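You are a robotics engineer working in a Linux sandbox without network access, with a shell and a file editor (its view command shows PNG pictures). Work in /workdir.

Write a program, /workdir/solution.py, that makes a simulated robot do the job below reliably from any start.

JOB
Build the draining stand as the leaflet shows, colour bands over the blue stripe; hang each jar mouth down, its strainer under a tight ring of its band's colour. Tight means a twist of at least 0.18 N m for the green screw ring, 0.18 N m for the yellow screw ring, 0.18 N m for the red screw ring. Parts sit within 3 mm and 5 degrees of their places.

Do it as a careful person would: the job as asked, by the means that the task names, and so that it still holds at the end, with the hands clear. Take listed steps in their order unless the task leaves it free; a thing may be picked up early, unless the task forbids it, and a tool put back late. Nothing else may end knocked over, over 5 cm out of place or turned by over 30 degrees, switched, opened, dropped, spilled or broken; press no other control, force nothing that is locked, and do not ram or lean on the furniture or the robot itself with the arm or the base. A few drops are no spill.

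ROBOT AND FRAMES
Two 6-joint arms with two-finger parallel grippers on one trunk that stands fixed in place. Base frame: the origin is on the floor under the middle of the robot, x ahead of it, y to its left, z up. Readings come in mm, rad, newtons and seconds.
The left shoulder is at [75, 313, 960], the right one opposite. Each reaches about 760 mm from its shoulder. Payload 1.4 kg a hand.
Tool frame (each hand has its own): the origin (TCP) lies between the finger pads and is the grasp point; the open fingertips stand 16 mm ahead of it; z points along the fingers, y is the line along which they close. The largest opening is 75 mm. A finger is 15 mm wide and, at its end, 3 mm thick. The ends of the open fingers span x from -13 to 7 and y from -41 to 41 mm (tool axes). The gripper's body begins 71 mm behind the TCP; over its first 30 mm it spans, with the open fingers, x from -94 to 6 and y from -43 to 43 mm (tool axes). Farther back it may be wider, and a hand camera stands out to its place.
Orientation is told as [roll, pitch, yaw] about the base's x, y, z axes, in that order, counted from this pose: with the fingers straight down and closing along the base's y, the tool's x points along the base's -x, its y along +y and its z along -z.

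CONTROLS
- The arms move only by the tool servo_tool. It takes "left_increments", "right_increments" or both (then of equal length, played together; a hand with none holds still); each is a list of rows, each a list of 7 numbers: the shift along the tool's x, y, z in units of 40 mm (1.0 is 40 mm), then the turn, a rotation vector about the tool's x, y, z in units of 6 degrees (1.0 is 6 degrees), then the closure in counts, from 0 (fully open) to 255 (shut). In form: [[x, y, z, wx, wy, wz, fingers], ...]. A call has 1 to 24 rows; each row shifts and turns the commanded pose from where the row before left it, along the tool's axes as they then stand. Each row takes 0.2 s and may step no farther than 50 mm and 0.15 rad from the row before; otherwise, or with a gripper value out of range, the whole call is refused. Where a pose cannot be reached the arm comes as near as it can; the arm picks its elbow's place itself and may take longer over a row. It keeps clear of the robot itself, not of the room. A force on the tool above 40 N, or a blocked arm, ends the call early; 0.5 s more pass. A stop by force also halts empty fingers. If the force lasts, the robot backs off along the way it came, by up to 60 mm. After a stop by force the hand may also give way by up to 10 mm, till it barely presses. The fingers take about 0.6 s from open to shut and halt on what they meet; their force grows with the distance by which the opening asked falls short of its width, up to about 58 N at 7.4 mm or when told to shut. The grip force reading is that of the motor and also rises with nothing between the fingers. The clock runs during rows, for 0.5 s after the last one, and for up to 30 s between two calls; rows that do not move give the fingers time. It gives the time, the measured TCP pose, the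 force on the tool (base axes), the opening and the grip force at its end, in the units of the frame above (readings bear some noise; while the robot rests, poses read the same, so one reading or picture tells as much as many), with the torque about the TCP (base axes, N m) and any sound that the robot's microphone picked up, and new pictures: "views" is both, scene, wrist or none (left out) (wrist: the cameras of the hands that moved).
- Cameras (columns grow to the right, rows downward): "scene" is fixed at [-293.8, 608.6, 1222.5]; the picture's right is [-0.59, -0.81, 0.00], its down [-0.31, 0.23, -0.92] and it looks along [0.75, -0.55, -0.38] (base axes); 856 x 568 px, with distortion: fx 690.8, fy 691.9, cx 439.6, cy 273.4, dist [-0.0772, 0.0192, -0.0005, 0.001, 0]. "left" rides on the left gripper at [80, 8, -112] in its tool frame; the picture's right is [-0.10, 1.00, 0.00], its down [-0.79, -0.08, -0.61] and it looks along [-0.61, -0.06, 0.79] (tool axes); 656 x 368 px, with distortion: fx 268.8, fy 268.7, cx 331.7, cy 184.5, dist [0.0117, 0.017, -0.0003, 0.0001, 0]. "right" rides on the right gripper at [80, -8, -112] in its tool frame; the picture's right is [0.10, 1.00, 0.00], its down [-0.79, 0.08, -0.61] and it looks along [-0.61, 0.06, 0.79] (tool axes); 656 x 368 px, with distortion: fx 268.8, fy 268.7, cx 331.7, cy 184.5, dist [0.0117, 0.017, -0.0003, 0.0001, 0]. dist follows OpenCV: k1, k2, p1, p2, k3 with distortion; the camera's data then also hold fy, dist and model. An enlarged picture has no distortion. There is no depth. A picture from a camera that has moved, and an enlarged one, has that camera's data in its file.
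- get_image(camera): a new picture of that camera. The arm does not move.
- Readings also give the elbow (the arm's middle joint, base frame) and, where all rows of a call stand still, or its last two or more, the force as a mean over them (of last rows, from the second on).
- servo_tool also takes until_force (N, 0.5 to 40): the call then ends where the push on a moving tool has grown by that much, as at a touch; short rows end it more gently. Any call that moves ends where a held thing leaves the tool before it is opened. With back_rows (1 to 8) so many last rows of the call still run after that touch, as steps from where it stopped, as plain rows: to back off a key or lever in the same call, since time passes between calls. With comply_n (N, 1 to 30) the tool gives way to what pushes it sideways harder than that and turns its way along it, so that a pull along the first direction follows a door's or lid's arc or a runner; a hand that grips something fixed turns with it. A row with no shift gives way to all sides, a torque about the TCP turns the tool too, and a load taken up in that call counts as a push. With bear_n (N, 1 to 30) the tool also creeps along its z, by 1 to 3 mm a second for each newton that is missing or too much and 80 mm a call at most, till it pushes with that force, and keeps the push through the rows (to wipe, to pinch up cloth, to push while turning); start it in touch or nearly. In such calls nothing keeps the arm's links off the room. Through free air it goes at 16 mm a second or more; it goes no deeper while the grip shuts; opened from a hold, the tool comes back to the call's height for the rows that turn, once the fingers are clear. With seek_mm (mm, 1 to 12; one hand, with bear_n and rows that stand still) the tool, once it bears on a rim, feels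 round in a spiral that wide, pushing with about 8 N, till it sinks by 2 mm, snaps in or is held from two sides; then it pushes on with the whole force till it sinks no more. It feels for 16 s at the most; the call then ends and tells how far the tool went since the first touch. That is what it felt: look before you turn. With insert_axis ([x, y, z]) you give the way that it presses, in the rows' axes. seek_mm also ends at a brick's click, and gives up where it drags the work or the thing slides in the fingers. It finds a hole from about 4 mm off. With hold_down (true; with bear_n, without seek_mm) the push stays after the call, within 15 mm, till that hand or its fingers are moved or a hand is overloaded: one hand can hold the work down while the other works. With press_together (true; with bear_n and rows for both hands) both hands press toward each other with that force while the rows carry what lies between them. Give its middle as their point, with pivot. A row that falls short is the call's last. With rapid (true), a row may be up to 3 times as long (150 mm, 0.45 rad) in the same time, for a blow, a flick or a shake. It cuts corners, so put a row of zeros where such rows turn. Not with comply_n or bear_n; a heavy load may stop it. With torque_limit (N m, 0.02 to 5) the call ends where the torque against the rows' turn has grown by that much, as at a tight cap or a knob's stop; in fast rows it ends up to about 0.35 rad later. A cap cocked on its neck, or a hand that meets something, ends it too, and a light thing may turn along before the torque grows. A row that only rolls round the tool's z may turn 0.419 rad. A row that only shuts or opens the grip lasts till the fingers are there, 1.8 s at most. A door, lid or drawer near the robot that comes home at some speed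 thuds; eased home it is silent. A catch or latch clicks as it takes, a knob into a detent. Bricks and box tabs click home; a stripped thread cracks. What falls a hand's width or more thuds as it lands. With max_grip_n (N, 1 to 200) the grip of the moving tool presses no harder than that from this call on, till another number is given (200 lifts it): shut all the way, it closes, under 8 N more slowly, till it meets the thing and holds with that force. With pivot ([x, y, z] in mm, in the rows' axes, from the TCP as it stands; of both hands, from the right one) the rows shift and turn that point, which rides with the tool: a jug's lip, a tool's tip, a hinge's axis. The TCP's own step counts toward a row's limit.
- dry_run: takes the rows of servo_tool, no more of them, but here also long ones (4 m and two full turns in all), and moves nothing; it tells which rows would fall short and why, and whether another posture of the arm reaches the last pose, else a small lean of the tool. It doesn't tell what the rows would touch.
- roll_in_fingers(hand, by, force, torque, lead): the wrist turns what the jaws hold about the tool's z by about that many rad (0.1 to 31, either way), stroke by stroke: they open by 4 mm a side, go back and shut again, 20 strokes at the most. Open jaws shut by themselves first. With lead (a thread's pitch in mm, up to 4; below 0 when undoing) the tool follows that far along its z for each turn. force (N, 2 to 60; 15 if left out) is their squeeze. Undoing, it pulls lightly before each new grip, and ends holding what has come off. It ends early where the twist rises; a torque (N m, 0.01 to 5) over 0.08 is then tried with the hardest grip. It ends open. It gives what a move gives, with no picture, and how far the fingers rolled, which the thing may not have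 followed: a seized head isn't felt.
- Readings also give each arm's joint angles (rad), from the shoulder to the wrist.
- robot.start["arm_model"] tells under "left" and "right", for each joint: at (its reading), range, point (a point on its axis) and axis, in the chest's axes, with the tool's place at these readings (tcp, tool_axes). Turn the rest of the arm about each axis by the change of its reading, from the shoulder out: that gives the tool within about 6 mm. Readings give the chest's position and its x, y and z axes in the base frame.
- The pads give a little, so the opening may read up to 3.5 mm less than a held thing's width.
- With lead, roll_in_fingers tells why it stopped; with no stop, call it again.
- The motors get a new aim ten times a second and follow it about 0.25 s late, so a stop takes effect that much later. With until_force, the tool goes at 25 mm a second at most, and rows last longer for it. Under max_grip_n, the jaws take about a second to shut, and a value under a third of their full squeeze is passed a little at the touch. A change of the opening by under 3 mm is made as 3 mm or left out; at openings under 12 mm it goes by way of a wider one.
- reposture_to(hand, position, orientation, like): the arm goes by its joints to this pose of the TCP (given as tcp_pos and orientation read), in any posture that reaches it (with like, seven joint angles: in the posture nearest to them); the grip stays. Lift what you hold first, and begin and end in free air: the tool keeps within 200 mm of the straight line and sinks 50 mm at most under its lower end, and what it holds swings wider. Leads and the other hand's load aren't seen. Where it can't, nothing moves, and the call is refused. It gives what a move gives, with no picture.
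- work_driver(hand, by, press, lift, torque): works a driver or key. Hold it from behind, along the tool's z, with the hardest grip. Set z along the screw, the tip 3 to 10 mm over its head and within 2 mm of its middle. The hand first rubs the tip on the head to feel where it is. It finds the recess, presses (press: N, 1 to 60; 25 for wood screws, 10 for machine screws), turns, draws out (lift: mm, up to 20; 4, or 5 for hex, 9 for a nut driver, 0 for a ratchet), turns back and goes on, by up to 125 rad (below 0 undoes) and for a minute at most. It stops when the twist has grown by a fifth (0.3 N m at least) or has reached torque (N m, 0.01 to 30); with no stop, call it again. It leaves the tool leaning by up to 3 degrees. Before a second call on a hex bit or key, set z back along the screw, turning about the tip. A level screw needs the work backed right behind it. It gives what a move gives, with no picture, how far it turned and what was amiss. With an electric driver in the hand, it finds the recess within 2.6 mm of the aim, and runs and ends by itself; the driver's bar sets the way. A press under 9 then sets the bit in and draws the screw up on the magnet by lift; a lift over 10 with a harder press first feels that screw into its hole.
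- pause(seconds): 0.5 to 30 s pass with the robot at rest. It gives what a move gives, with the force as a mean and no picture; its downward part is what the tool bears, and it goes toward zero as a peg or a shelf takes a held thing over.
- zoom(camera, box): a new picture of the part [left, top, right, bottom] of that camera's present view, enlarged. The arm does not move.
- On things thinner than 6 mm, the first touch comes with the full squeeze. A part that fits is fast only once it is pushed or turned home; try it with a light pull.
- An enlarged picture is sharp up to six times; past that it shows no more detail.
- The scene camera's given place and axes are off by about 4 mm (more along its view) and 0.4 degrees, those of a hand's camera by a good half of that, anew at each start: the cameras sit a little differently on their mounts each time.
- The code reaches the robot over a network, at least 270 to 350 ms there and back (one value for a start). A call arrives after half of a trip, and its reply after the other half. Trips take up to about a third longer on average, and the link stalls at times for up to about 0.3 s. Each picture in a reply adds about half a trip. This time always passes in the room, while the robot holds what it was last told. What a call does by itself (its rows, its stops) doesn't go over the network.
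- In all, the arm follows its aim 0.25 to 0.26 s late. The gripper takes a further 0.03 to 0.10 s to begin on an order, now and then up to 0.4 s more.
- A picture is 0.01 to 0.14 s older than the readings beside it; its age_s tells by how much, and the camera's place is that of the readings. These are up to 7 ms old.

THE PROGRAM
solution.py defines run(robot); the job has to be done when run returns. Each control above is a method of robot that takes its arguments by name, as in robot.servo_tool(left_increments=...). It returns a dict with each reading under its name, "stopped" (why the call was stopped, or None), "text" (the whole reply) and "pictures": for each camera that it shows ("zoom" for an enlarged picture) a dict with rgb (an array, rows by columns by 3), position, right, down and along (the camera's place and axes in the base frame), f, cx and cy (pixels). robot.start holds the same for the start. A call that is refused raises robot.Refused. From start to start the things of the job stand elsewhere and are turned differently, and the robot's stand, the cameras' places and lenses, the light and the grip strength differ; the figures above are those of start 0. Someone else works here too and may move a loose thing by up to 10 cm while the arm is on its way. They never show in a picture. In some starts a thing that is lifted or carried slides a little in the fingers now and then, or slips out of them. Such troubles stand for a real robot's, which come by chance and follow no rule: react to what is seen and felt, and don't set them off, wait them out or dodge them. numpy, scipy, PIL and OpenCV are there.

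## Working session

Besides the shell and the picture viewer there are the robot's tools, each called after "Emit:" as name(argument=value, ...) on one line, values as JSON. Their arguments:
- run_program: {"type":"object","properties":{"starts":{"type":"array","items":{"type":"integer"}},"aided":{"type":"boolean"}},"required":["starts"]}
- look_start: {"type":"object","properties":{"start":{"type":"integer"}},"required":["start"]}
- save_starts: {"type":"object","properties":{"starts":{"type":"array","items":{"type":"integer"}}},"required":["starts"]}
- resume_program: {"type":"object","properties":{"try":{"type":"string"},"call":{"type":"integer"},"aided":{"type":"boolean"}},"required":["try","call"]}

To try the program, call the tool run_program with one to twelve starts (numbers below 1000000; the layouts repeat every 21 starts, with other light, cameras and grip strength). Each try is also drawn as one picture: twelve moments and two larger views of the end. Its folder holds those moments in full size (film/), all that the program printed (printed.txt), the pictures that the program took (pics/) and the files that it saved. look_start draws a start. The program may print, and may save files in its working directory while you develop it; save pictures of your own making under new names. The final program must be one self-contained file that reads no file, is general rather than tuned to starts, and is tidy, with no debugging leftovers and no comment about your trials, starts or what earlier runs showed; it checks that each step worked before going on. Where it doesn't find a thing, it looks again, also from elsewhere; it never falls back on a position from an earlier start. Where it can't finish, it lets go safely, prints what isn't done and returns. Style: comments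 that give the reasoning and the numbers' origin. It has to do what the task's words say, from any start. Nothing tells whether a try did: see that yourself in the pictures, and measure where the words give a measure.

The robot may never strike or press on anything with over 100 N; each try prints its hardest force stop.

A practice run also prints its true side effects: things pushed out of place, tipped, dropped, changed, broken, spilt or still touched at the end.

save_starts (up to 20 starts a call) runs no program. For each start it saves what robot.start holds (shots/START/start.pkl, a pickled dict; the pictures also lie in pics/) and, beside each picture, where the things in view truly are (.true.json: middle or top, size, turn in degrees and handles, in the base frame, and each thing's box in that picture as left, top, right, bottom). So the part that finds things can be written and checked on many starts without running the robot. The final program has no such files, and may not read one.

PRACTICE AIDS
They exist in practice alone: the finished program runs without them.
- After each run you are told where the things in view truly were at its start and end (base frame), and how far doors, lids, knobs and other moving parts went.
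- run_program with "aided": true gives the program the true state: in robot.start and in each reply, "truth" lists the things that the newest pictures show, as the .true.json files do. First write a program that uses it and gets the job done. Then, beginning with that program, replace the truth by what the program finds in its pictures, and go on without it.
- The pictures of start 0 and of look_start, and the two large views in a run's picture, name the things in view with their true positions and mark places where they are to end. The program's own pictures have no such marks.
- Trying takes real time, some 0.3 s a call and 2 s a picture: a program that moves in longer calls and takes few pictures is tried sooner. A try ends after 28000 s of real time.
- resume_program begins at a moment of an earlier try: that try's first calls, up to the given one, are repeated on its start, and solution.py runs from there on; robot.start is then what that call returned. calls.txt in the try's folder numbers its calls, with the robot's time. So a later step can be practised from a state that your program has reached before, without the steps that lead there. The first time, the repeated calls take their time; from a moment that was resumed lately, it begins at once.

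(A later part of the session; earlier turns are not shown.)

```bash
cd /workdir/dev/src; wc -l *; cat 95_job.py
```

```text
   104 10_geometry.py
    61 20_kinematics.py
   238 30_shapes.py
   109 40_arm.py
   263 50_pictures.py
   113 60_estimate.py
   303 70_finding.py
   269 80_planning.py
   148 85_motion.py
   453 90_handling.py
   122 92_searching.py
   378 95_job.py
  2561 total


# ----------------------------------------------------------------------------------------------------------------
# The job. Every step starts from what is known to be done, so after a mishap it is simply begun again.
# ----------------------------------------------------------------------------------------------------------------

STROKE = 180 * DEG  # what the wrist can roll in one go, with room to spare
PITCH = 4.0  # of the jars' thread; a ring that lies loose on the neck is home after a turn and a third
LOOSE_RING = RING_HOME + 1.3 * PITCH
ON_RING = pose(9 * UP, DOWN)  # the tool on a ring's axis, with the finger tips level with the ring's lower edge
BY_THE_RING = Grips("capped jar", pose(RING_HOME * UP) @ ON_RING[None], *np.array([[46.0], [60.0], [0.0]]))
TIGHT = 0.33  # N m: the 0.18 that is asked for, the 0.1 that the readings may be off by, and a margin
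ATTEMPTS, ROUNDS = 7, 3  # for each step, and for the whole job


def sits(thing, T):
    """Whether a part is at T. A close fit keeps it within 2 mm, and one that hasn't gone in is 8 mm high or more.
    Only a ring that has been screwed on can truly be too low."""
    change = difference(nearest(twins(thing.kind, T, 2), thing.pose), thing.pose)
    off = norm([change[0], change[1], max(change[2], -change[2] / 3)])
    return not thing.holder and off < SEATED and norm(change[3:]) < 5 * DEG


def stroke_start(arm, ring_pose, things, spare):
    """The tool's pose on a ring from which the arm can roll through a whole stroke and lift the jar, with so many
    degrees to spare in its joints and mm round its hand, or None."""
    tools = ring_pose @ ON_RING @ turn(2, np.arange(0, 360, 10) * DEG)
    angles = arm.angles_for(np.array([tools, shifted(tools, RISE * UP)]))
    room = gaps(arm, np.nan_to_num(angles[0]), 60, things).min(-1)
    ease = np.minimum(leeway(angles).min(0) / DEG, room - 8)
    ease = np.min([np.roll(ease, -k) for k in range(round(STROKE / DEG / 10) + 1)], 0)
    return tools[ease.argmax()] if ease.max() > spare else None


def rolling(arm, angles):
    """Aims that roll the tool about its axis by each of the angles and follow the thread meanwhile."""
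    tools = arm.tool() @ pose(np.outer(np.r_[0, angles], UP) * PITCH / (2 * np.pi)) @ turn(2, np.r_[0, angles])
    postures = arm.angles_for(tools)
    return arm.aim + postures[1:] - postures[0]


class Job(Searcher):
    def __init__(self, robot):
        super().__init__(robot)
        self.tight = set()  # the colours of the rings that have been tightened
        self.screwer = None  # the arm that turns the rings; the other one holds the jar then, and hangs it

    def take_stock(self):
        """Calibrates the arms and finds the parts. Returns the views."""
        views = self.survey()
        self.estimate, self.table = first_estimate(self.arms, views)
        for thing in self.things[:]:
            self.orient(thing, views)
            if thing.kind in ("leg", "bar"):
                self.estimate.add(Thing("holder" if thing.kind == "leg" else "trestles", thing.pose), LEVEL)
        return views

    def look_closer(self, views):
        """Looks from nearby for the parts that the survey has left in doubt."""
        for kind, colour, count in PARTS:
            for _ in range(count - len(self.known(kind, colour)) if kind in GRIPS else 0):
                look = colour or LOOKS[kind]
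                thing = self.seek(kind, look, views, WHOLE_TABLE, self.things) or self.hunt(kind, look, DISTRICTS, self.things)
                if thing:
                    self.estimate.add(thing, uncertainty_of(thing, self.things))

    def effort(self, thing, obstacles):
        return -1 if thing.holder else min(usable(arm, GRIPS[thing.kind], thing.pose, obstacles).cost() for arm in self.arms.values())

    def clear_site(self):
        """Sets the parts aside that the finished stand would put out of reach."""
        dish = self.part("dish")
        stand = [Thing("bar", dish.pose @ pose(BAR_HEIGHT * UP))]
        stand += [Thing("capped jar", stand[0].pose @ pose((x, 0, BAR_HALF + JAR_SHOULDER), DOWN)) for x in HOLES]
        fixed = [thing for thing in self.things if thing.kind not in GRIPS]
        for thing in self.known("jar") + self.known("strainer") + self.known("ring"):
            if thing.holder:
                self.stow(thing.holder)
            elif dish.distance(thing.pose[:3, 3]) < 200 and self.effort(thing, fixed + stand) > max(self.effort(thing, fixed), 1) + 0.5:
                takes = {arm: usable(arm, GRIPS[thing.kind], thing.pose, self.besides(thing)) for arm in self.arms.values()}
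                _, arm, grips, T = self.staging(thing, takes, {arm: GRIPS[thing.kind] for arm in takes})
                if arm:
                    self.pick(arm, thing, grips)
                    self.put(thing, Goal(lambda: T))

    def known(self, kind, colour=None):
        return [thing for thing in self.estimate.all(kind) if not colour or colour in thing.colour]

    def part(self, kind, colour=None, taken=()):
        """A part of this kind: the one that is in hand, or else the easiest to take. It is hunted if none is known."""
        options = [thing for thing in self.known(kind, colour) if thing not in taken]
        if not options:
            thing = self.hunt(kind, colour or LOOKS[kind], DISTRICTS, self.things)
            if not thing:
                raise Missing(f"no {colour + ' ' if colour else ''}{kind} can be found")
            self.estimate.add(thing, uncertainty_of(thing, self.things))
            return thing
        return min(options, key=lambda thing: self.effort(thing, self.besides(thing))) if options[1:] else options[0]

    def part_at(self, kind, goal):
        """The part of this kind that is at the goal or nearly so, or None."""
        return next((thing for thing in self.known(kind) if goal.beside(thing)), None)

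    def confirm(self, thing, goal):
        """Whether a part sits at its goal. One that seems a little off may only have been seen badly, so it is
        looked at from two sides before it is touched."""
        if goal.beside(thing) and not sits(thing, goal.place()):
            views = self.views_of(carry(thing.pose, thing.shape.corners), (170, 330))
            for host in goal.hosts:
                with contextlib.suppress(Lost):  # the part may well hide it
                    self.recognise(host, views)
            self.recognise(thing, views)
        return sits(thing, goal.place())

    def seat(self, thing, goal):
        """Brings a part to its goal, unless it is there. From then on its height and its upright axis are known,
        but for a ring's, which depend on how its thread meets the jar's."""
        if not self.confirm(thing, goal):
            self.put(thing, goal)
            if not self.confirm(thing, goal):
                raise Mishap(f"the {thing.kind} doesn't sit in its place")
        thing.base, T = goal.base, goal.place()
        if thing.kind != "ring":
            thing.seat = inverse(thing.base.pose) @ T
            self.relocate(thing, swung(pose([*thing.pose[:2, 3], T[2, 3]], thing.pose[:3, :3]), T[:3, 2]), None, SETTLED)
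        return thing

    def laid_bar(self):
        """The bar if it lies on the stand, else None."""
        return next((bar for bar in self.known("bar")
                     if bar.base and bar.seat is not None and laid_flat(bar, self.things) is not None), None)

    def build_stand(self):
        """Stands both legs in the dish's sockets and lays the bar on them. The bar's frame has the bands on the same
        side as the dish's frame has the stripe, so it only has to be laid parallel."""
        if self.laid_bar():
            return
        dish = self.part("dish")
        sockets = [Goal(lambda x=x: dish.pose @ pose((x, 0, SOCKET_FLOOR + LEG_HALF)), [dish],
                        lambda x=x: carry(dish.pose, rectangle(6, 26, SOCKET_TOP, x, step=12)[:, :3]),
                        SOCKET_TOP - SOCKET_FLOOR) for x in ENDS]
        legs = []
        for goal in sockets:
            taken = [self.part_at("leg", socket) for socket in sockets]
            legs.append(self.seat(self.part_at("leg", goal) or self.part("leg", taken=taken), goal))
        if not all(self.confirm(leg, goal) for leg, goal in zip(legs, sockets)):
            raise Mishap("a leg has left its socket")

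        def on_legs():
            a, b = (leg.pose[:2, 3] for leg in legs)
            return pose([*(a + b) / 2, TABLE + BAR_HEIGHT]) @ turn(2, np.arctan2(*(b - a)[::-1]))

        def tenons():
            return np.vstack([carry(leg.pose, rectangle(3.5, 12, LEG_HALF, step=8)[:, :3]) for leg in legs])

        self.seat(self.part("bar"), Goal(on_legs, legs, tenons, LEG_HALF - LEG_SHOULDER))

    def hole(self, bar, colour):
        """The goal of the jar whose ring has this colour."""
        x = self.holes[colour]
        return Goal(lambda: bar.pose @ pose((x, 0, BAR_HALF + JAR_SHOULDER), DOWN), [bar],
                    lambda: carry(bar.pose, circle(24.5, BAR_HALF, 8, x)[:, :3]), RING_HOME + RING_HALF - JAR_SHOULDER, 110)

    def hangs(self, bar, colour):
        return colour in self.tight and any(sits(jar, self.hole(bar, colour).place()) for jar in self.known("capped jar", colour))

    def hang_jar(self, colour):
        """Fits a jar with its strainer and ring while it stands upright, where both can be seen and lie still, and
        then hangs it by its shoulder in the hole by the ring's colour."""
        self.build_stand()
        bar = self.laid_bar()
        if self.hangs(bar, colour):
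            return
        goal = self.hole(bar, colour)
        capped = self.known("capped jar", colour)
        wanted = {arm: usable(arm, GRIPS["capped jar"], goal.place(), self.besides(*capped), goal.rise)
                  for arm in self.arms.values()}
        hanger = min(wanted, key=lambda arm: wanted[arm].cost() + norm(bar.pose[:3, 3] - FOOT[arm.hand]) / 100)
        self.screwer = self.other(hanger)
        jar = capped[0] if capped else self.cap_jar(colour)
        if colour not in self.tight:
            if jar.holder is not self.screwer or angle_between(jar.pose[:3, 2], -UP) > 8 * DEG:
                self.stand_for_work(jar)
                self.pick(self.screwer, jar, BY_THE_RING)
            self.hand_over(self.screwer, wanted[hanger], STROKE)
            self.tighten(jar)
            self.tight.add(colour)
            self.withdraw(self.screwer)
        self.seat(jar, goal)

    def fitted(self, jar):
        return [thing for thing in self.things if thing.base is jar]

    def workable(self, jar, T, spare):
        """Whether a jar at T stands upright and firm, with room to wander while its ring is turned. The more is asked
        to spare the earlier the step, so that a millimetre's change doesn't overturn a choice later on."""
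        others = self.besides(jar, *self.fitted(jar))
        level = np.ptp(ground(others, T[:3, 3] + circle(JAR_RADIUS + 4 + spare, 0, 16)[:, :3])) == 0
        return (T[2, 2] > 0.99 and level and self.table.distance(T[:3, 3]) < 14 - spare - BRINK
                and stroke_start(self.screwer, T @ pose(LOOSE_RING * UP), others, spare) is not None)

    def stand_for_work(self, jar):
        """Stands a jar where the screwing arm has room for whole strokes, if it doesn't stand so already."""
        if jar.holder or not self.workable(jar, jar.pose, 0 if self.fitted(jar) else 3):
            spots = free_spots(self.table, self.besides(jar), self.screwer, self.other(self.screwer), JAR_RADIUS + 12)
            places = [T for T in pose(np.reshape(spots, (-1, 3))) @ STANDING.pose if self.workable(jar, T, 5)]
            if not places:
                raise Mishap("there is no room to work on a jar")
            self.put(jar, Goal(lambda: places[0]))
            if not self.workable(jar, jar.pose, 0):
                raise Mishap("the jar doesn't stand where it was put")

    def cap_jar(self, colour):
        """Puts strainer and ring on a jar and starts the thread. Returns the three as one thing, in the screwing hand."""
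        taken = [ring.base for ring in self.known("ring") if ring.colour != colour]
        jars = sorted((jar for jar in self.known("jar") if jar not in taken), key=lambda jar: -len(self.fitted(jar)))
        ready = [jar for jar in jars if self.fitted(jar) or jar.holder or self.workable(jar, jar.pose, 3)]
        jar = ready[0] if ready else self.part("jar", taken=taken)
        self.stand_for_work(jar)

        def rim():
            return carry(jar.pose, circle(NECK_RADIUS, JAR_HALF, 8)[:, :3])

        # The tips of slanting fingers meet the jar's rim when the strainer's plug is 4 mm in.
        goal = Goal(lambda: jar.pose @ pose((MESH_TOP - STRAINER_HALF) * UP), [jar], rim, 2 * STRAINER_HALF - FLANGE, drop=7)
        strainer = self.seat(self.part_at("strainer", goal) or self.part("strainer"), goal)
        ring = self.part("ring", colour)
        goal = Goal(lambda: jar.pose @ pose(LOOSE_RING * UP), [jar, strainer], rim, MESH_TOP + RING_HALF - LOOSE_RING)
        self.start_thread(jar, self.seat(ring, goal))
        capped = Thing("capped jar", pose([*ring.pose[:2, 3], jar.pose[2, 3]]), colour + " jade")
        for thing in (jar, strainer, ring):
            self.estimate.remove(thing)
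        self.close_on(self.screwer, capped, 46)
        self.nudge(self.screwer, RISE * UP, 8)
        self.check_hold(self.screwer, self.look([self.screwer]))
        return capped

    def start_thread(self, jar, ring):
        """Two strokes, pressing with 5 N. The jar slips round on the table for part of each, but the ring takes
        more than half a turn of thread, which is enough to lift the jar by."""
        arm = self.screwer
        aimed = stroke_start(arm, pose(ring.pose[:3, 3]), self.besides(jar, *self.fitted(jar)), -3)
        if aimed is None:
            raise Mishap("there is no room to turn the ring")
        self.fingers(arm, BY_THE_RING.openings[0])
        self.travel(arm, arm.angles_for(shifted(aimed, RISE * UP)))
        if self.recognise(ring, self.look([arm])) > MOVED:
            raise Lost(ring)
        for stroke in range(2):
            if stroke:
                self.fingers(arm, BY_THE_RING.openings[0])
                self.move({arm: rolling(arm, np.linspace(0, -STROKE, 14)[1:])})
                self.recognise(ring, self.look([arm]))
            self.measure([arm], [ring], carry(ring.pose, ring.shape.corners))
            tool = pose([*ring.pose[:2, 3], jar.pose[2, 3] + LOOSE_RING - 1.5 * stroke + ON_RING[2, 3]], aimed[:3, :3])
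            self.glide(arm, shifted(tool, 25 * UP * (not stroke)), 2)
            self.glide(arm, tool, 0.8, (0, 0, 12))
            self.fingers(arm, 0)
            arm.held_width = BY_THE_RING.widths[0]
            if not arm.holding():
                raise Lost(ring)
            between = inverse(arm.tool()) @ ring.pose
            aims = rolling(arm, np.linspace(0, STROKE, 24)[1:])
            self.move({arm: aims + lead_for(aims, -5 * UP)})
            self.relax(arm)
            jar.pose = shifted(jar.pose, ((arm.tool() @ between)[:3, 3] - ring.pose[:3, 3]) * [1, 1, 0])
            ring.pose = pose([*(arm.tool() @ between)[:2, 3], ring.pose[2, 3] - 1.5])

    def twist(self):
        """The twist on the ring as each of the two hands reads it."""
        axis = self.screwer.tool()[:3, 2]
        return np.array([-self.screwer.torque @ axis, self.other(self.screwer).torque @ axis])

    def tighten(self, jar):
        """Screws the ring home while the other hand holds the jar. Once it is seated, the twist grows by 0.03 N m
        for each degree, so the last steps are short: the fingers would slip off at about 0.7 N m."""
        arm, turned = self.screwer, 0
        for _ in range(5):
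            start, rolled = arm.tool(), 0
            while rolled < STROKE - 5 * DEG:
                step = min((10 if self.twist().mean() < 0.12 else 5) * DEG, STROKE - rolled)
                self.move({arm: rolling(arm, [step])})
                rolled += step
                if self.twist().mean() > TIGHT:
                    self.note(self.robot.pause(seconds=0.5))
                    self.trace("tight", (turned + rolled) / DEG, self.twist())
                    if self.twist().mean() > TIGHT and self.twist().min() > 0.8 * TIGHT:
                        return
                if not all(hand.holding() for hand in self.arms.values()):
                    raise Mishap("a hand has slipped off the jar")
            turned += rolled
            self.relax(arm)
            self.fingers(arm, BY_THE_RING.openings[0])
            self.move({arm: rolling(arm, np.linspace(0, -rolled, 14)[1:])})
            self.check_hold(jar.holder, self.look(self.arms.values()))
            self.measure(self.arms.values(), [jar], carry(jar.place(), jar.shape.corners))
            self.glide(arm, nearest(twins(jar.kind, jar.place(), 2) @ BY_THE_RING.poses[0], start), 0.8, (0, 0, 12), 1)
            self.fingers(arm, 0)
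        raise Mishap("the ring turns and turns without getting tight")

    def inspect(self):
        """Looks the stand over, so that whatever has got out of place since it was put is done again."""
        bar = self.laid_bar()
        if bar:
            things = [bar] + [jar for jar in self.known("capped jar") if bar.distance(jar.place()[:3, 3]) < 70]
            views = self.views_of(np.vstack([carry(thing.place(), thing.shape.corners) for thing in things]), (250, 400))
            if not views:
                raise Mishap("there is no way to look at the stand")
            for thing in things:
                self.recognise(thing, views)

    def persist(self, step, *arguments):
        """Runs a step till it works. Returns None then, or else the last mishap. Whatever goes wrong, even in the
        reckoning, the hands are made safe before anything else is tried."""
        mishap = None
        for attempt in range(ATTEMPTS + 1):
            try:
                if mishap:
                    self.recover(mishap)
                if attempt == ATTEMPTS or isinstance(mishap, Missing):
                    break
                step(*arguments)
                return None
            except Exception as error:
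                if str(error) != str(mishap):
                    print(f"{step.__name__}: {error}")
                mishap = error
        return mishap

    def finish(self):
        """Puts down whatever is still held and takes both hands clear."""
        self.free_hands()
        for arm in self.arms.values():
            self.fingers(arm, WIDEST)
            self.travel(arm, PARKED[arm.hand])

    def abandon(self):
        """The last resort for things that can't be put away: they go straight down onto whatever lies below."""
        for arm in self.arms.values():
            if arm.held:
                lowest = carry(arm.held.place(), arm.held.shape.corners)[:, 2].min()
                self.sink(arm, shifted(arm.tool(), (TABLE - lowest) * UP), 0)
                self.let_go(arm, arm.held.place(), LOOSE)
        self.finish()

    def undone(self):
        bar = self.laid_bar()
        return ["the stand"] * (not bar) + [f"the {colour} jar" for colour in BANDS if not (bar and self.hangs(bar, colour))]

    def work(self):
        """Does the job, and returns what of it isn't done. Only what a last look has confirmed counts as done."""
        self.persist(self.look_closer, self.take_stock())
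        self.persist(self.clear_site)
        undone = []
        for _ in range(ROUNDS):
            if not self.persist(self.build_stand):
                for colour in self.hanging_order(self.laid_bar()):
                    self.persist(self.hang_jar, colour)
            unseen = self.persist(self.inspect)
            undone = self.undone() + ["a last look at the stand"] * bool(unseen)
            if not undone:
                break
        if self.persist(self.finish) and self.persist(self.abandon):
            undone.append("taking the hands clear")
        return undone

    def hanging_order(self, bar):
        """The hole farthest from the nearer arm comes first, so that the hand needn't reach over a jar."""
        foot = min(FOOT.values(), key=lambda foot: norm(bar.pose[:3, 3] - foot))
        return sorted(self.holes, key=lambda colour: -norm(carry(bar.pose, self.holes[colour] * X[None])[0] - foot))


def run(robot):
    try:
        undone = Job(robot).work()
    except (Mishap, robot.Refused) as error:  # only the survey isn't tried again, and the hands are empty during it
        undone = [f"the whole job, as the table couldn't be surveyed ({error})"]
    print("Not done: " + "; ".join(undone) if undone else "The stand is built and all three jars hang in it.")
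```

```bash
cd /workdir/runs; tail -n +251 028_start12/say.txt | cut -c1-260; cat 028_start12/printed.txt | tail -20
```

```text
[825 1349s] handover [ 29.47  37.63  86.49 -39.39 -44.06  38.99] 0.41198765051139963 [-0.43  0.61 -0.67] [ 4.77 -6.82 15.68]
[833 1370s] recognise strainer held merit 0.52 [-2.1  0.1  3.3  0.  -1.3 -0.2]
[836 1373s] measure r:stra 67 57% (0.2 -1.5 c2) l:stra 92 12% (0.1 0.7 c0)  wob [ 0.3  0.   0.3 -0.   0.   0. ] [-0.3 -0.  -0.3  0.   0.  -0. ]
[840 1377s] measure r:stra 68 50% (0.1 -1.8 c1) l:stra 90 18% (0.0 1.9 c0)  wob [ 0.  -0.2  0.1  0.  -0.   0. ] [-0.   0.2 -0.1  0.   0.  -0. ]
[847 1388s] XX hand_over Lost("the strainer isn't where it was")
[847 1388s] >> recover the strainer isn't where it was
[852 1395s] >> hang_jar green
[852 1395s] saved 0852_hang_jar
[852 1395s] >> cap_jar green
[852 1395s] >> put strainer 
[852 1395s] ways inf inf
[852 1395s] >> hand_over right strainer
[852 1395s] handover [ 25.01  25.59 105.96 -40.64 -49.61  11.02] 0.38132485635698177 [-0.28  0.61 -0.74] [ 3.05 -6.54 16.5 ]
[859 1411s] recognise strainer held merit 0.49 [ 0.2 -0.1 -0.3  0.  -1.4 -0.1]
[862 1414s] measure r:stra 68 56% (0.1 -1.3 c0) l:stra 83 7% (0.1 0.3 c0)  wob [-0.2 -0.2  0.1  0.  -0.   0. ] [ 0.2  0.2 -0.1 -0.   0.   0. ]
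[867 1420s] measure r:stra 67 55% (0.1 -1.0 c1) l:stra 90 2% (0.0 -0.1 c1)  wob [ 0.2  0.2 -0.1  0.   0.  -0. ] [-0.2 -0.2  0.1 -0.   0.   0. ]
[870 1425s] XX hand_over Lost("the strainer isn't where it was")
[870 1425s] >> recover the strainer isn't where it was
[875 1433s] >> hang_jar green
[875 1433s] saved 0875_hang_jar
[875 1433s] >> cap_jar green
[875 1433s] >> put strainer 
[875 1433s] ways inf inf
[875 1433s] >> hand_over right strainer
[875 1433s] handover [ 13.7    0.12 115.97  -8.71 -54.23 -12.59] 0.4119632572830565 [-0.43  0.61 -0.67] [ 4.77 -6.82 15.68]
[882 1450s] recognise strainer held merit 0.46 [-0.2 -0.3  1.1  0.  -3.8 -0.1]
[885 1454s] measure r:stra 70 49% (0.1 -0.9 c1) l:stra 89 17% (0.1 -1.7 c1)  wob [-0.   0.1 -0.5  0.  -0.   0. ] [ 0.  -0.1  0.5 -0.  -0.  -0. ]
[890 1459s] measure r:stra 71 48% (0.1 -0.9 c0) l:stra 91 2% (0.2 0.4 c0)  wob [ 0.1  0.2 -0.4  0.  -0.   0. ] [-0.1 -0.2  0.4 -0.  -0.  -0. ]
[897 1470s] XX hand_over Lost("the strainer isn't where it was")
[897 1470s] >> recover the strainer isn't where it was
[902 1477s] >> hang_jar green
[902 1477s] saved 0902_hang_jar
[902 1477s] >> cap_jar green
[902 1477s] >> put strainer 
[902 1477s] ways inf inf
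[902 1477s] >> hand_over right strainer
[902 1477s] handover [  4.72   9.8  127.61 -36.59 -51.43  13.43] 0.3529975691322281 [-0.38  0.45 -0.81] [ 3.87 -4.61 17.19]
[909 1495s] recognise strainer held merit 0.50 [ 1.   0.1 -0.5 -0.1 -0.4 -0.1]
[912 1498s] measure r:stra 68 46% (0.1 -1.5 c1) l:stra 85 9% (0.0 -0.9 c0)  wob [ 0.2  0.2 -0.2  0.  -0.  -0. ] [-0.2 -0.2  0.2 -0.   0.  -0. ]
[916 1502s] measure r:stra 70 44% (0.1 -0.6 c1) l:stra 85 12% (0.1 -1.1 c1)  wob [-0.2  0.3 -0.5 -0.   0.   0. ] [ 0.2 -0.3  0.5 -0.  -0.   0. ]
[923 1512s] XX hand_over Lost("the strainer isn't where it was")
[923 1512s] >> recover the strainer isn't where it was
[928 1520s] >> hang_jar green
[928 1520s] saved 0928_hang_jar
[928 1520s] >> cap_jar green
[928 1520s] >> put strainer 
[928 1520s] ways inf inf
[928 1520s] >> hand_over right strainer
[928 1520s] handover [ 23.62  32.85 103.54 -38.45 -52.84  47.26] 0.352948233703831 [-0.25  0.53 -0.81] [ 2.55 -5.46 17.19]
[935 1537s] recognise strainer held merit 0.57 [ 0.4  0.1 -0.3  0.1  1.4  0.1]
[938 1539s] measure r:stra 73 49% (0.0 -0.2 c0) l:stra 80 30% (0.1 0.6 c1)  wob [-0.1 -0.1  0.1  0.  -0.  -0. ] [ 0.1  0.1 -0.1 -0.   0.   0. ]
[942 1543s] measure r:stra 68 46% (0.3 -2.4 c4) l:stra 84 7% (0.1 -1.6 c1)  wob [ 0.2 -0.3  0.5  0.  -0.   0. ] [-0.2  0.3 -0.5  0.   0.  -0. ]
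[949 1553s] XX hand_over Lost("the strainer isn't where it was")
[949 1553s] >> recover the strainer isn't where it was
[954 1561s] >> hang_jar green
[954 1561s] saved 0954_hang_jar
[954 1561s] >> cap_jar green
[954 1561s] >> put strainer 
[954 1561s] ways inf inf
[954 1561s] >> hand_over right strainer
[954 1561s] handover [ 32.69  26.08 107.68 -30.7  -20.56  27.74] 0.5158159798175048 [-0.39  0.83 -0.41] [  4.68 -10.03  12.61]
[961 1576s] recognise strainer held merit 0.55 [-1.3 -0.   2.2  0.1  1.6  0.1]
[964 1579s] measure r:stra 71 46% (0.2 -2.7 c2) l:stra 50 2% (0.4 0.6 c2)  wob [ 0.2  0.3 -0.1 -0.   0.  -0. ] [-0.2 -0.3  0.1  0.  -0.  -0. ]
[968 1583s] measure r:stra 68 59% (0.1 -2.8 c1) l:stra 52 19% (0.3 -1.0 c1)  wob [-0.1  0.2 -0.4 -0.   0.  -0. ] [ 0.1 -0.2  0.4 -0.  -0.   0. ]
[975 1594s] XX hand_over Lost("the strainer isn't where it was")
[975 1594s] >> recover the strainer isn't where it was
[980 1602s] >> inspect
[980 1602s] saved 0980_inspect
[980 1602s] >> views_of  
[987 1614s] recognise bar [459. 144. 811.] merit 0.66 [-1.6 -1.7  0.4 -0.   0.  -0. ]
[987 1614s] recognise capped jar [469.  70. 848.] merit 0.46 [ 0.1 -1.1  0.1 -0.   0.  -0.1]
[987 1614s] recognise capped jar [460. 143. 848.] merit 0.47 [-0.9 -1.1 -0.   0.  -0.  -0. ]
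[987 1614s] >> hang_jar red
[987 1614s] saved 0987_hang_jar
[987 1614s] >> hang_jar yellow
[987 1614s] saved 0987_hang_jar
[987 1614s] >> hang_jar green
[987 1614s] saved 0987_hang_jar
[987 1614s] >> cap_jar green
[987 1614s] >> put strainer 
[987 1614s] ways inf inf
[987 1614s] >> hand_over right strainer
[987 1614s] handover [ 31.23  34.33  98.1  -22.68 -54.43  42.53] 0.4118162551619087 [-0.25  0.7  -0.67] [ 2.85 -7.82 15.68]
[994 1633s] recognise strainer held merit 0.55 [ 1.1 -0.9 -2.2 -0.2 -3.5 -0.1]
[997 1637s] measure r:stra 71 44% (0.1 -1.1 c1) l:stra 89 31% (0.0 -0.3 c1)  wob [ 0.1  0.   0.1  0.  -0.   0. ] [-0.1 -0.  -0.1 -0.   0.  -0. ]
[1001 1641s] measure r:stra 72 56% (0.0 -1.1 c1) l:stra 92 8% (0.1 -0.3 c0)  wob [ 0.4  0.1  0.2  0.  -0.  -0. ] [-0.4 -0.1 -0.2  0.   0.  -0. ]
[1008 1651s] XX hand_over Lost("the strainer isn't where it was")
[1008 1651s] >> recover the strainer isn't where it was
[1013 1658s] >> hang_jar green
[1013 1658s] saved 1013_hang_jar
[1013 1658s] >> cap_jar green
[1013 1658s] >> put strainer 
[1013 1658s] ways inf inf
[1013 1658s] >> hand_over right strainer
[1013 1658s] handover [ 18.34  -7.3  132.24 -32.22 -49.56  31.98] 0.3281488216665589 [-0.32  0.38 -0.87] [ 3.06 -3.65 17.76]
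[1020 1674s] recognise strainer held merit 0.55 [ 3.  -0.7 -3.6  0.6 -7.  -0.4]
[1023 1676s] measure r:stra 80 41% (0.0 0.3 c0) l:stra 67 13% (0.1 0.3 c0)  wob [-0.1 -0.2  0.1  0.   0.  -0. ] [ 0.1  0.2 -0.1  0.  -0.   0. ]
[1027 1680s] measure r:stra 81 41% (0.1 -1.5 c2) l:stra 76 4% (0.1 0.0 c1)  wob [ 0.5  0.2  0.1 -0.  -0.   0. ] [-0.5 -0.2 -0.1  0.   0.  -0. ]
[1034 1691s] XX hand_over Lost("the strainer isn't where it was")
[1034 1691s] >> recover the strainer isn't where it was
[1039 1698s] >> hang_jar green
[1039 1698s] saved 1039_hang_jar
[1039 1698s] >> cap_jar green
[1039 1698s] >> put strainer 
[1039 1698s] ways inf inf
[1039 1698s] >> hand_over right strainer
[1039 1698s] handover [ 25.2    6.88 126.16 -38.02 -53.42  -1.69] 0.3281226758114938 [-0.21  0.45 -0.87] [ 2.02 -4.32 17.76]
[1046 1715s] recognise strainer held merit 0.55 [ 0.5 -0.1 -0.2  0.   0.7  0.1]
[1049 1718s] measure r:stra 75 56% (0.1 -1.2 c3) l:stra 67 4% (0.1 -0.3 c0)  wob [-0.4 -0.2 -0.8 -0.   0.   0. ] [ 0.4  0.2  0.8 -0.  -0.   0. ]
[1053 1722s] measure r:stra 73 53% (0.1 -2.0 c1) l:stra 75 7% (0.1 -0.9 c0)  wob [ 0.1  0.1  0.9  0.  -0.  -0. ] [-0.1 -0.1 -0.9  0.   0.  -0. ]
[1060 1732s] XX hand_over Lost("the strainer isn't where it was")
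[1060 1732s] >> recover the strainer isn't where it was
[1065 1740s] >> hang_jar green
[1065 1740s] saved 1065_hang_jar
[1065 1740s] >> cap_jar green
[1065 1740s] >> put strainer 
[1065 1740s] ways inf inf
[1065 1740s] >> hand_over right strainer
[1065 1740s] handover [ 29.38  23.8   98.85 -12.82 -41.26  -9.17] 0.4443858234687358 [-0.46  0.66 -0.59] [ 5.36 -7.65 14.76]
[1072 1756s] recognise strainer held merit 0.56 [ 2.4 -0.3 -4.5  0.5  0.6 -0.7]
[1075 1758s] measure r:stra 73 59% (0.0 0.8 c1) l:stra 67 15% (0.1 -2.5 c1)  wob [-0.   0.2 -0.5 -0.   0.   0. ] [ 0.  -0.2  0.5 -0.  -0.  -0. ]
[1079 1762s] measure r:stra 71 61% (0.0 0.9 c0) l:stra 59 25% (0.2 0.6 c1)  wob [ 0.   0.1 -0.3 -0.   0.  -0. ] [-0.  -0.1  0.3  0.  -0.   0. ]
[1086 1773s] >> withdraw right
[1097 1798s] recognise strainer held merit 0.58 [ 3.5  0.4  1.4  0.   6.2 -0.1]
[1097 1798s] recognise jar [ 394. -131.  796.] merit 0.69 [-0.4 -0.1 -0.1  0.   0.  -0.1]
[1100 1801s] measure l:stra 13 54% (2.2 0.3 c1) l:jar 113 24% (0.7 -1.3 c7) r:stra 13 0% (1.3 0.0 c1) r:jar 226 27% (0.0 2.3 c4)  wob [-0.3  0.6  0.6 -0.1 -0.1  0. ] [ 0.2 -0.4 -0.5  0.1 -0.  -0. ]
[1100 1801s] off [ -1.5  -6.7 -64.1   0.1  -3.3   0.4]
[1107 1809s] measure l:stra 96 58% (1.1 -0.2 c3) l:jar 129 15% (0.3 0.0 c3) r:stra 46 7% (0.5 -0.4 c8) r:jar 213 22% (0.2 2.0 c4)  wob [ 0.1  0.5  0.3 -0.1 -0.   0. ] [-0.  -0.4 -0.6  0.  -0.1 -0. ]
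[1107 1809s] off [ -2.4  -1.8 -25.1  -0.6  -2.8  -0.9]
[1117 1822s] short -0.5910638220713054
[1124 1828s] recognise strainer [ 394. -132.  842.] merit 0.60 [-0.1 -1.4  0.   0.1  0.1 -0.3]
[1127 1831s] measure l:stra 81 14% (0.1 0.6 c1) l:jar 54 6% (0.9 0.4 c4) r:stra 83 19% (0.1 -0.7 c1) r:jar 170 29% (0.0 0.5 c2)  wob [-0.2 -0.6  0.4 -0.1  0.  -0. ] [ 0.1  0.4  0.4 -0.  -0.1 -0. ]
[1127 1831s] placed [ 0.4  2.8 -0.7 -0.1  0.6  0.3]
[1127 1831s] >> put ring 
[1127 1831s] >> pick left ring ring
[1127 1831s] pick left ring 46 0.7726928504263099 15.370264261726014
[1135 1854s] recognise ring [332. 333. 751.] merit 0.84 [-0.1  0.3 -0.5 -0.3 -1.4 -0.4]
[1138 1856s] measure l:ring 89 71% (0.1 -0.1 c1) r:ring 93 78% (0.0 -0.4 c0)  wob [ 0.2 -0.1  0.  -0.  -0.  -0. ] [-0.1 -0.1 -0.1  0.   0.   0. ]
[1150 1873s] recognise ring held merit 0.80 [ 0.8 -0.5 -0.2 -0.  -0.1 -0. ]
[1159 1902s] recognise ring held merit 0.83 [ 0.9 -0.3 -0.2 -0.1  1.   0.1]
[1159 1902s] recognise jar [ 394. -132.  796.] merit 0.64 [ 0.2 -0.2  0.   0.  -0.  -0. ]
[1159 1902s] recognise strainer [ 394. -135.  842.] merit 0.46 [ 0.6 -1.4  0.  -0.   0.  -0.1]
[1162 1905s] measure l:ring 59 95% (0.2 -0.1 c0) l:jar 64 20% (0.3 1.8 c2) l:stra 46 28% (0.1 -0.8 c0) r:ring 9 11% (0.1 -0.5 c0) r:jar 128 4% (0.1 1.0 c2) r:stra 81 10% (0.1 0.5 c1)  wob [-0.2  0.6  0.3 -0.   0.   0. ] [ 0.2 -0.4 -0.4 -0.1 -0.  -0.1]
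[1162 1905s] off [ -2.3  -5.4 -66.8   0.3  -0.4  -0.2]
[1171 1915s] measure l:ring 62 84% (0.0 -0.3 c0) l:jar 36 31% (0.4 1.5 c2) l:stra 42 40% (0.2 -0.1 c1) r:ring 12 17% (0.0 -0.1 c0) r:jar 85 11% (0.3 1.5 c1) r:stra 34 0% (0.3 -1.0 c1)  wob [-0.2  0.4  0.2  0.  -0.   0. ] [ 0.1 -0.4 -0.1 -0.   0.  -0.1]
[1171 1915s] off [ -1.   -2.3 -21.3   0.   -0.1  -0. ]
[1183 1937s] short 7.2607677469462715
[1188 1940s] measure l:ring 62 89% (0.1 -0.4 c0) l:jar 52 25% (0.5 2.5 c8) l:stra 39 28% (0.4 -0.4 c2) r:ring 11 0% (0.1 1.3 c0) r:jar 84 21% (0.3 -0.7 c1) r:stra 17 24% (6.3 1.4 c524)  wob [-0.6  0.4 -0.1  0.   0.  -0. ] [ 0.1 -0.1 -0.1 -0.  -0.  -0. ]
[1188 1940s] off [ -5.4 -13.6 -10.9  -0.2  -0.1  -1.2]
[1197 1950s] measure l:ring 62 76% (0.0 0.5 c0) l:jar 55 53% (0.5 0.6 c10) l:stra 47 45% (0.1 0.7 c0) r:ring 14 21% (0.3 1.2 c0) r:jar 97 37% (0.2 0.4 c3) r:stra 47 19% (3.5 0.2 c269)  wob [-0.3 -0.1  0.6  0.  -0.   0. ] [ 0.2  0.  -0.2 -0.  -0.  -0. ]
[1197 1950s] off [ -0.6  -1.  -26.7   0.1   0.6   0.6]
[1213 1977s] short 6.726239940772302
   !! 1214 ["left joints allow a turn about the tool's z of: [0.175, -3.84]", 'heard: thud']
[1218 1981s] measure l:ring 62 85% (0.0 -0.7 c0) l:jar 79 23% (0.1 0.4 c1) l:stra 44 23% (0.1 1.7 c1) r:ring 10 0% (0.2 -0.5 c0) r:jar 96 9% (0.3 1.4 c2) r:stra 47 17% (0.3 -3.2 c1)  wob [-0.7 -0.1 -0.3 -0.   0.1 -0. ] [ 0.3 -0.3  0.1  0.  -0.  -0.1]
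[1218 1981s] off [ -5.  -20.7 -10.2  -1.1   0.   -1.4]
[1227 1991s] measure l:ring 62 82% (0.1 -0.0 c0) l:jar 39 13% (0.9 1.4 c6) l:stra 50 12% (0.0 0.8 c0) r:ring 13 8% (0.1 -0.7 c0) r:jar 109 17% (0.1 0.4 c0) r:stra 33 12% (0.1 1.4 c0)  wob [ 0.4  0.6  0.2 -0.  -0.   0. ] [ 0.1 -0.2 -0.1 -0.   0.  -0. ]
[1227 1991s] off [ -4.6  -3.5 -22.    0.2  -0.1   1.1]
[1237 2004s] short 0.21186358514955828
[1244 2011s] recognise ring [ 396. -134.  849.] merit 0.84 [ 1.6  1.   0.4 -0.1  0.5  0.2]
[1247 2013s] measure l:ring 64 27% (0.1 -2.2 c1) l:jar 43 23% (0.3 2.5 c4) l:stra 21 10% (0.6 -2.3 c1) r:ring 93 34% (0.0 1.5 c0) r:jar 97 23% (0.2 0.0 c2) r:stra 22 23% (0.5 -3.0 c2)  wob [-0.8 -0.4  0.2 -0.   0.  -0. ] [ 0.1 -0.  -0.2 -0.1 -0.  -0. ]
[1247 2013s] placed [ 0.1  0.2 -0.8 -0.1 -0.1 -0.2]
[1247 2013s] >> start_thread jar ring
[1253 2029s] recognise ring [ 397. -134.  850.] merit 0.95 [-0.1 -0.4 -1.4 -0.3  0.2 -0.1]
[1255 2031s] measure r:ring 91 89% (0.0 -0.5 c0)  wob [-0.  0. -0.  0.  0. -0.]
[1270 2057s] recognise ring [ 401. -135.  847.] merit 0.95 [ 0.7  0.3 -1.2 -0.4 -0.1  0.3]
[1272 2058s] measure r:ring 91 96% (0.0 -0.4 c0)  wob [-0.   0.  -0.1 -0.   0.  -0. ]
[1284 2079s] recognise capped jar held merit 0.76 [ 0.4  0.6 -3.7 -1.4 -0.5 -0.3]
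[1284 2079s] >> hand_over right capped jar 
[1284 2079s] handover [ 17.77  12.53 140.36 -47.05 -30.57 -86.46] 0.33327898330696776 [-0.31  0.86  0.41] [  0.35  -0.95 -32.64]
[1291 2099s] recognise capped jar held merit 0.72 [-0.   0.  -0.4 -0.1 -0.3  0. ]
[1294 2101s] measure r:capp 212 63% (0.0 -1.0 c2) l:capp 167 28% (0.0 0.7 c3)  wob [ 0.2 -0.1 -0.3  0.  -0.   0.1] [-0.2  0.1  0.3 -0.1  0.  -0.1]
[1299 2106s] measure r:capp 212 64% (0.1 -0.3 c0) l:capp 189 16% (0.0 0.8 c1)  wob [-0.  -0.3 -0.2 -0.   0.  -0. ] [ 0.   0.3  0.2  0.  -0.   0. ]
[1325 2137s] tight 154.99999999999994 [0.55 0.48]
[1325 2137s] >> withdraw right
[1329 2144s] >> put capped jar 
[1338 2171s] recognise capped jar held merit 0.72 [-1.2 -0.1  1.  -0.   0.3 -0. ]
[1338 2171s] recognise bar [458. 142. 811.] merit 0.78 [ 1.3 -0.   0.1 -0.   0.  -0. ]
[1341 2174s] measure l:capp 126 62% (0.0 -0.1 c0) r:capp 14 29% (0.4 -0.9 c0) r:bar 100 56% (0.1 -0.0 c0)  wob [ 0.1 -0.1  0.1 -0.  -0.   0. ] [-0.1  0.  -0.2 -0.  -0.   0. ]
[1341 2174s] off [  -2.4   -3.4 -106.1   -1.1   -0.7   -0.3]
[1350 2185s] measure l:capp 116 47% (0.1 -0.1 c2) l:bar 9 89% (0.3 -0.4 c2) r:capp 149 20% (0.3 -0.8 c3) r:bar 78 26% (0.1 0.1 c0)  wob [-0.   0.3  0.1 -0.1 -0.  -0. ] [ 0.1 -0.2 -0.4  0.   0.   0. ]
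[1350 2185s] off [ -1.1  -3.2 -37.4  -0.2  -0.2   0. ]
[1364 2202s] short -0.13800624473958578
[1371 2209s] recognise capped jar [449. 216. 848.] merit 0.69 [ 1.6  1.7 -0.5  1.1 -0.6  0.1]
[1374 2211s] measure l:capp 86 17% (0.4 0.8 c4) r:capp 180 47% (0.0 0.4 c3) r:bar 77 78% (0.4 -0.3 c0)  wob [-0.3  0.2 -0.3  0.1 -0.  -0. ] [ 0.2 -0.2  0.1 -0.1  0.1 -0. ]
[1374 2211s] placed [-1.6 -1.2  0.7 -0.8  0.5  0.2]
[1374 2211s] >> inspect
[1374 2211s] saved 1374_inspect
[1374 2211s] >> views_of  
[1381 2225s] recognise bar [459. 143. 811.] merit 0.71 [-0.5  0.  -0.7 -0.   0.1  0.1]
[1381 2225s] recognise capped jar [469.  70. 848.] merit 0.50 [ 0.9  1.3  0.2 -0.  -0.  -0. ]
[1381 2225s] recognise capped jar [460. 142. 848.] merit 0.55 [ 0.9  2.1  0.  -0.   0.   0.1]
[1381 2225s] recognise capped jar [451. 218. 848.] merit 0.57 [-1.3  0.9  0.2 -0.  -0.   0.2]
[1381 2225s] >> finish
[1384 2238s] END [] cpu 167
[1384 2238s] VERDICT [('bar', [0.1, 1.0, 811.0], 0), ('leg', [124.2, -0.3, 780.0], 0), ('leg', [-123.9, 2.3, 780.0], 0), ('jar', [-73.3, 3.2, 848.0], 180), ('strainer', [73.0, 1.9, 801.0], 180), ('jar', [74.0, 1.7, 848.0], 180), ('strainer', [0.4, 3.0, 801.0],
hang_jar: the strainer isn't where it was
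hang_jar: the strainer isn't where it was
END [] 1384 calls
```

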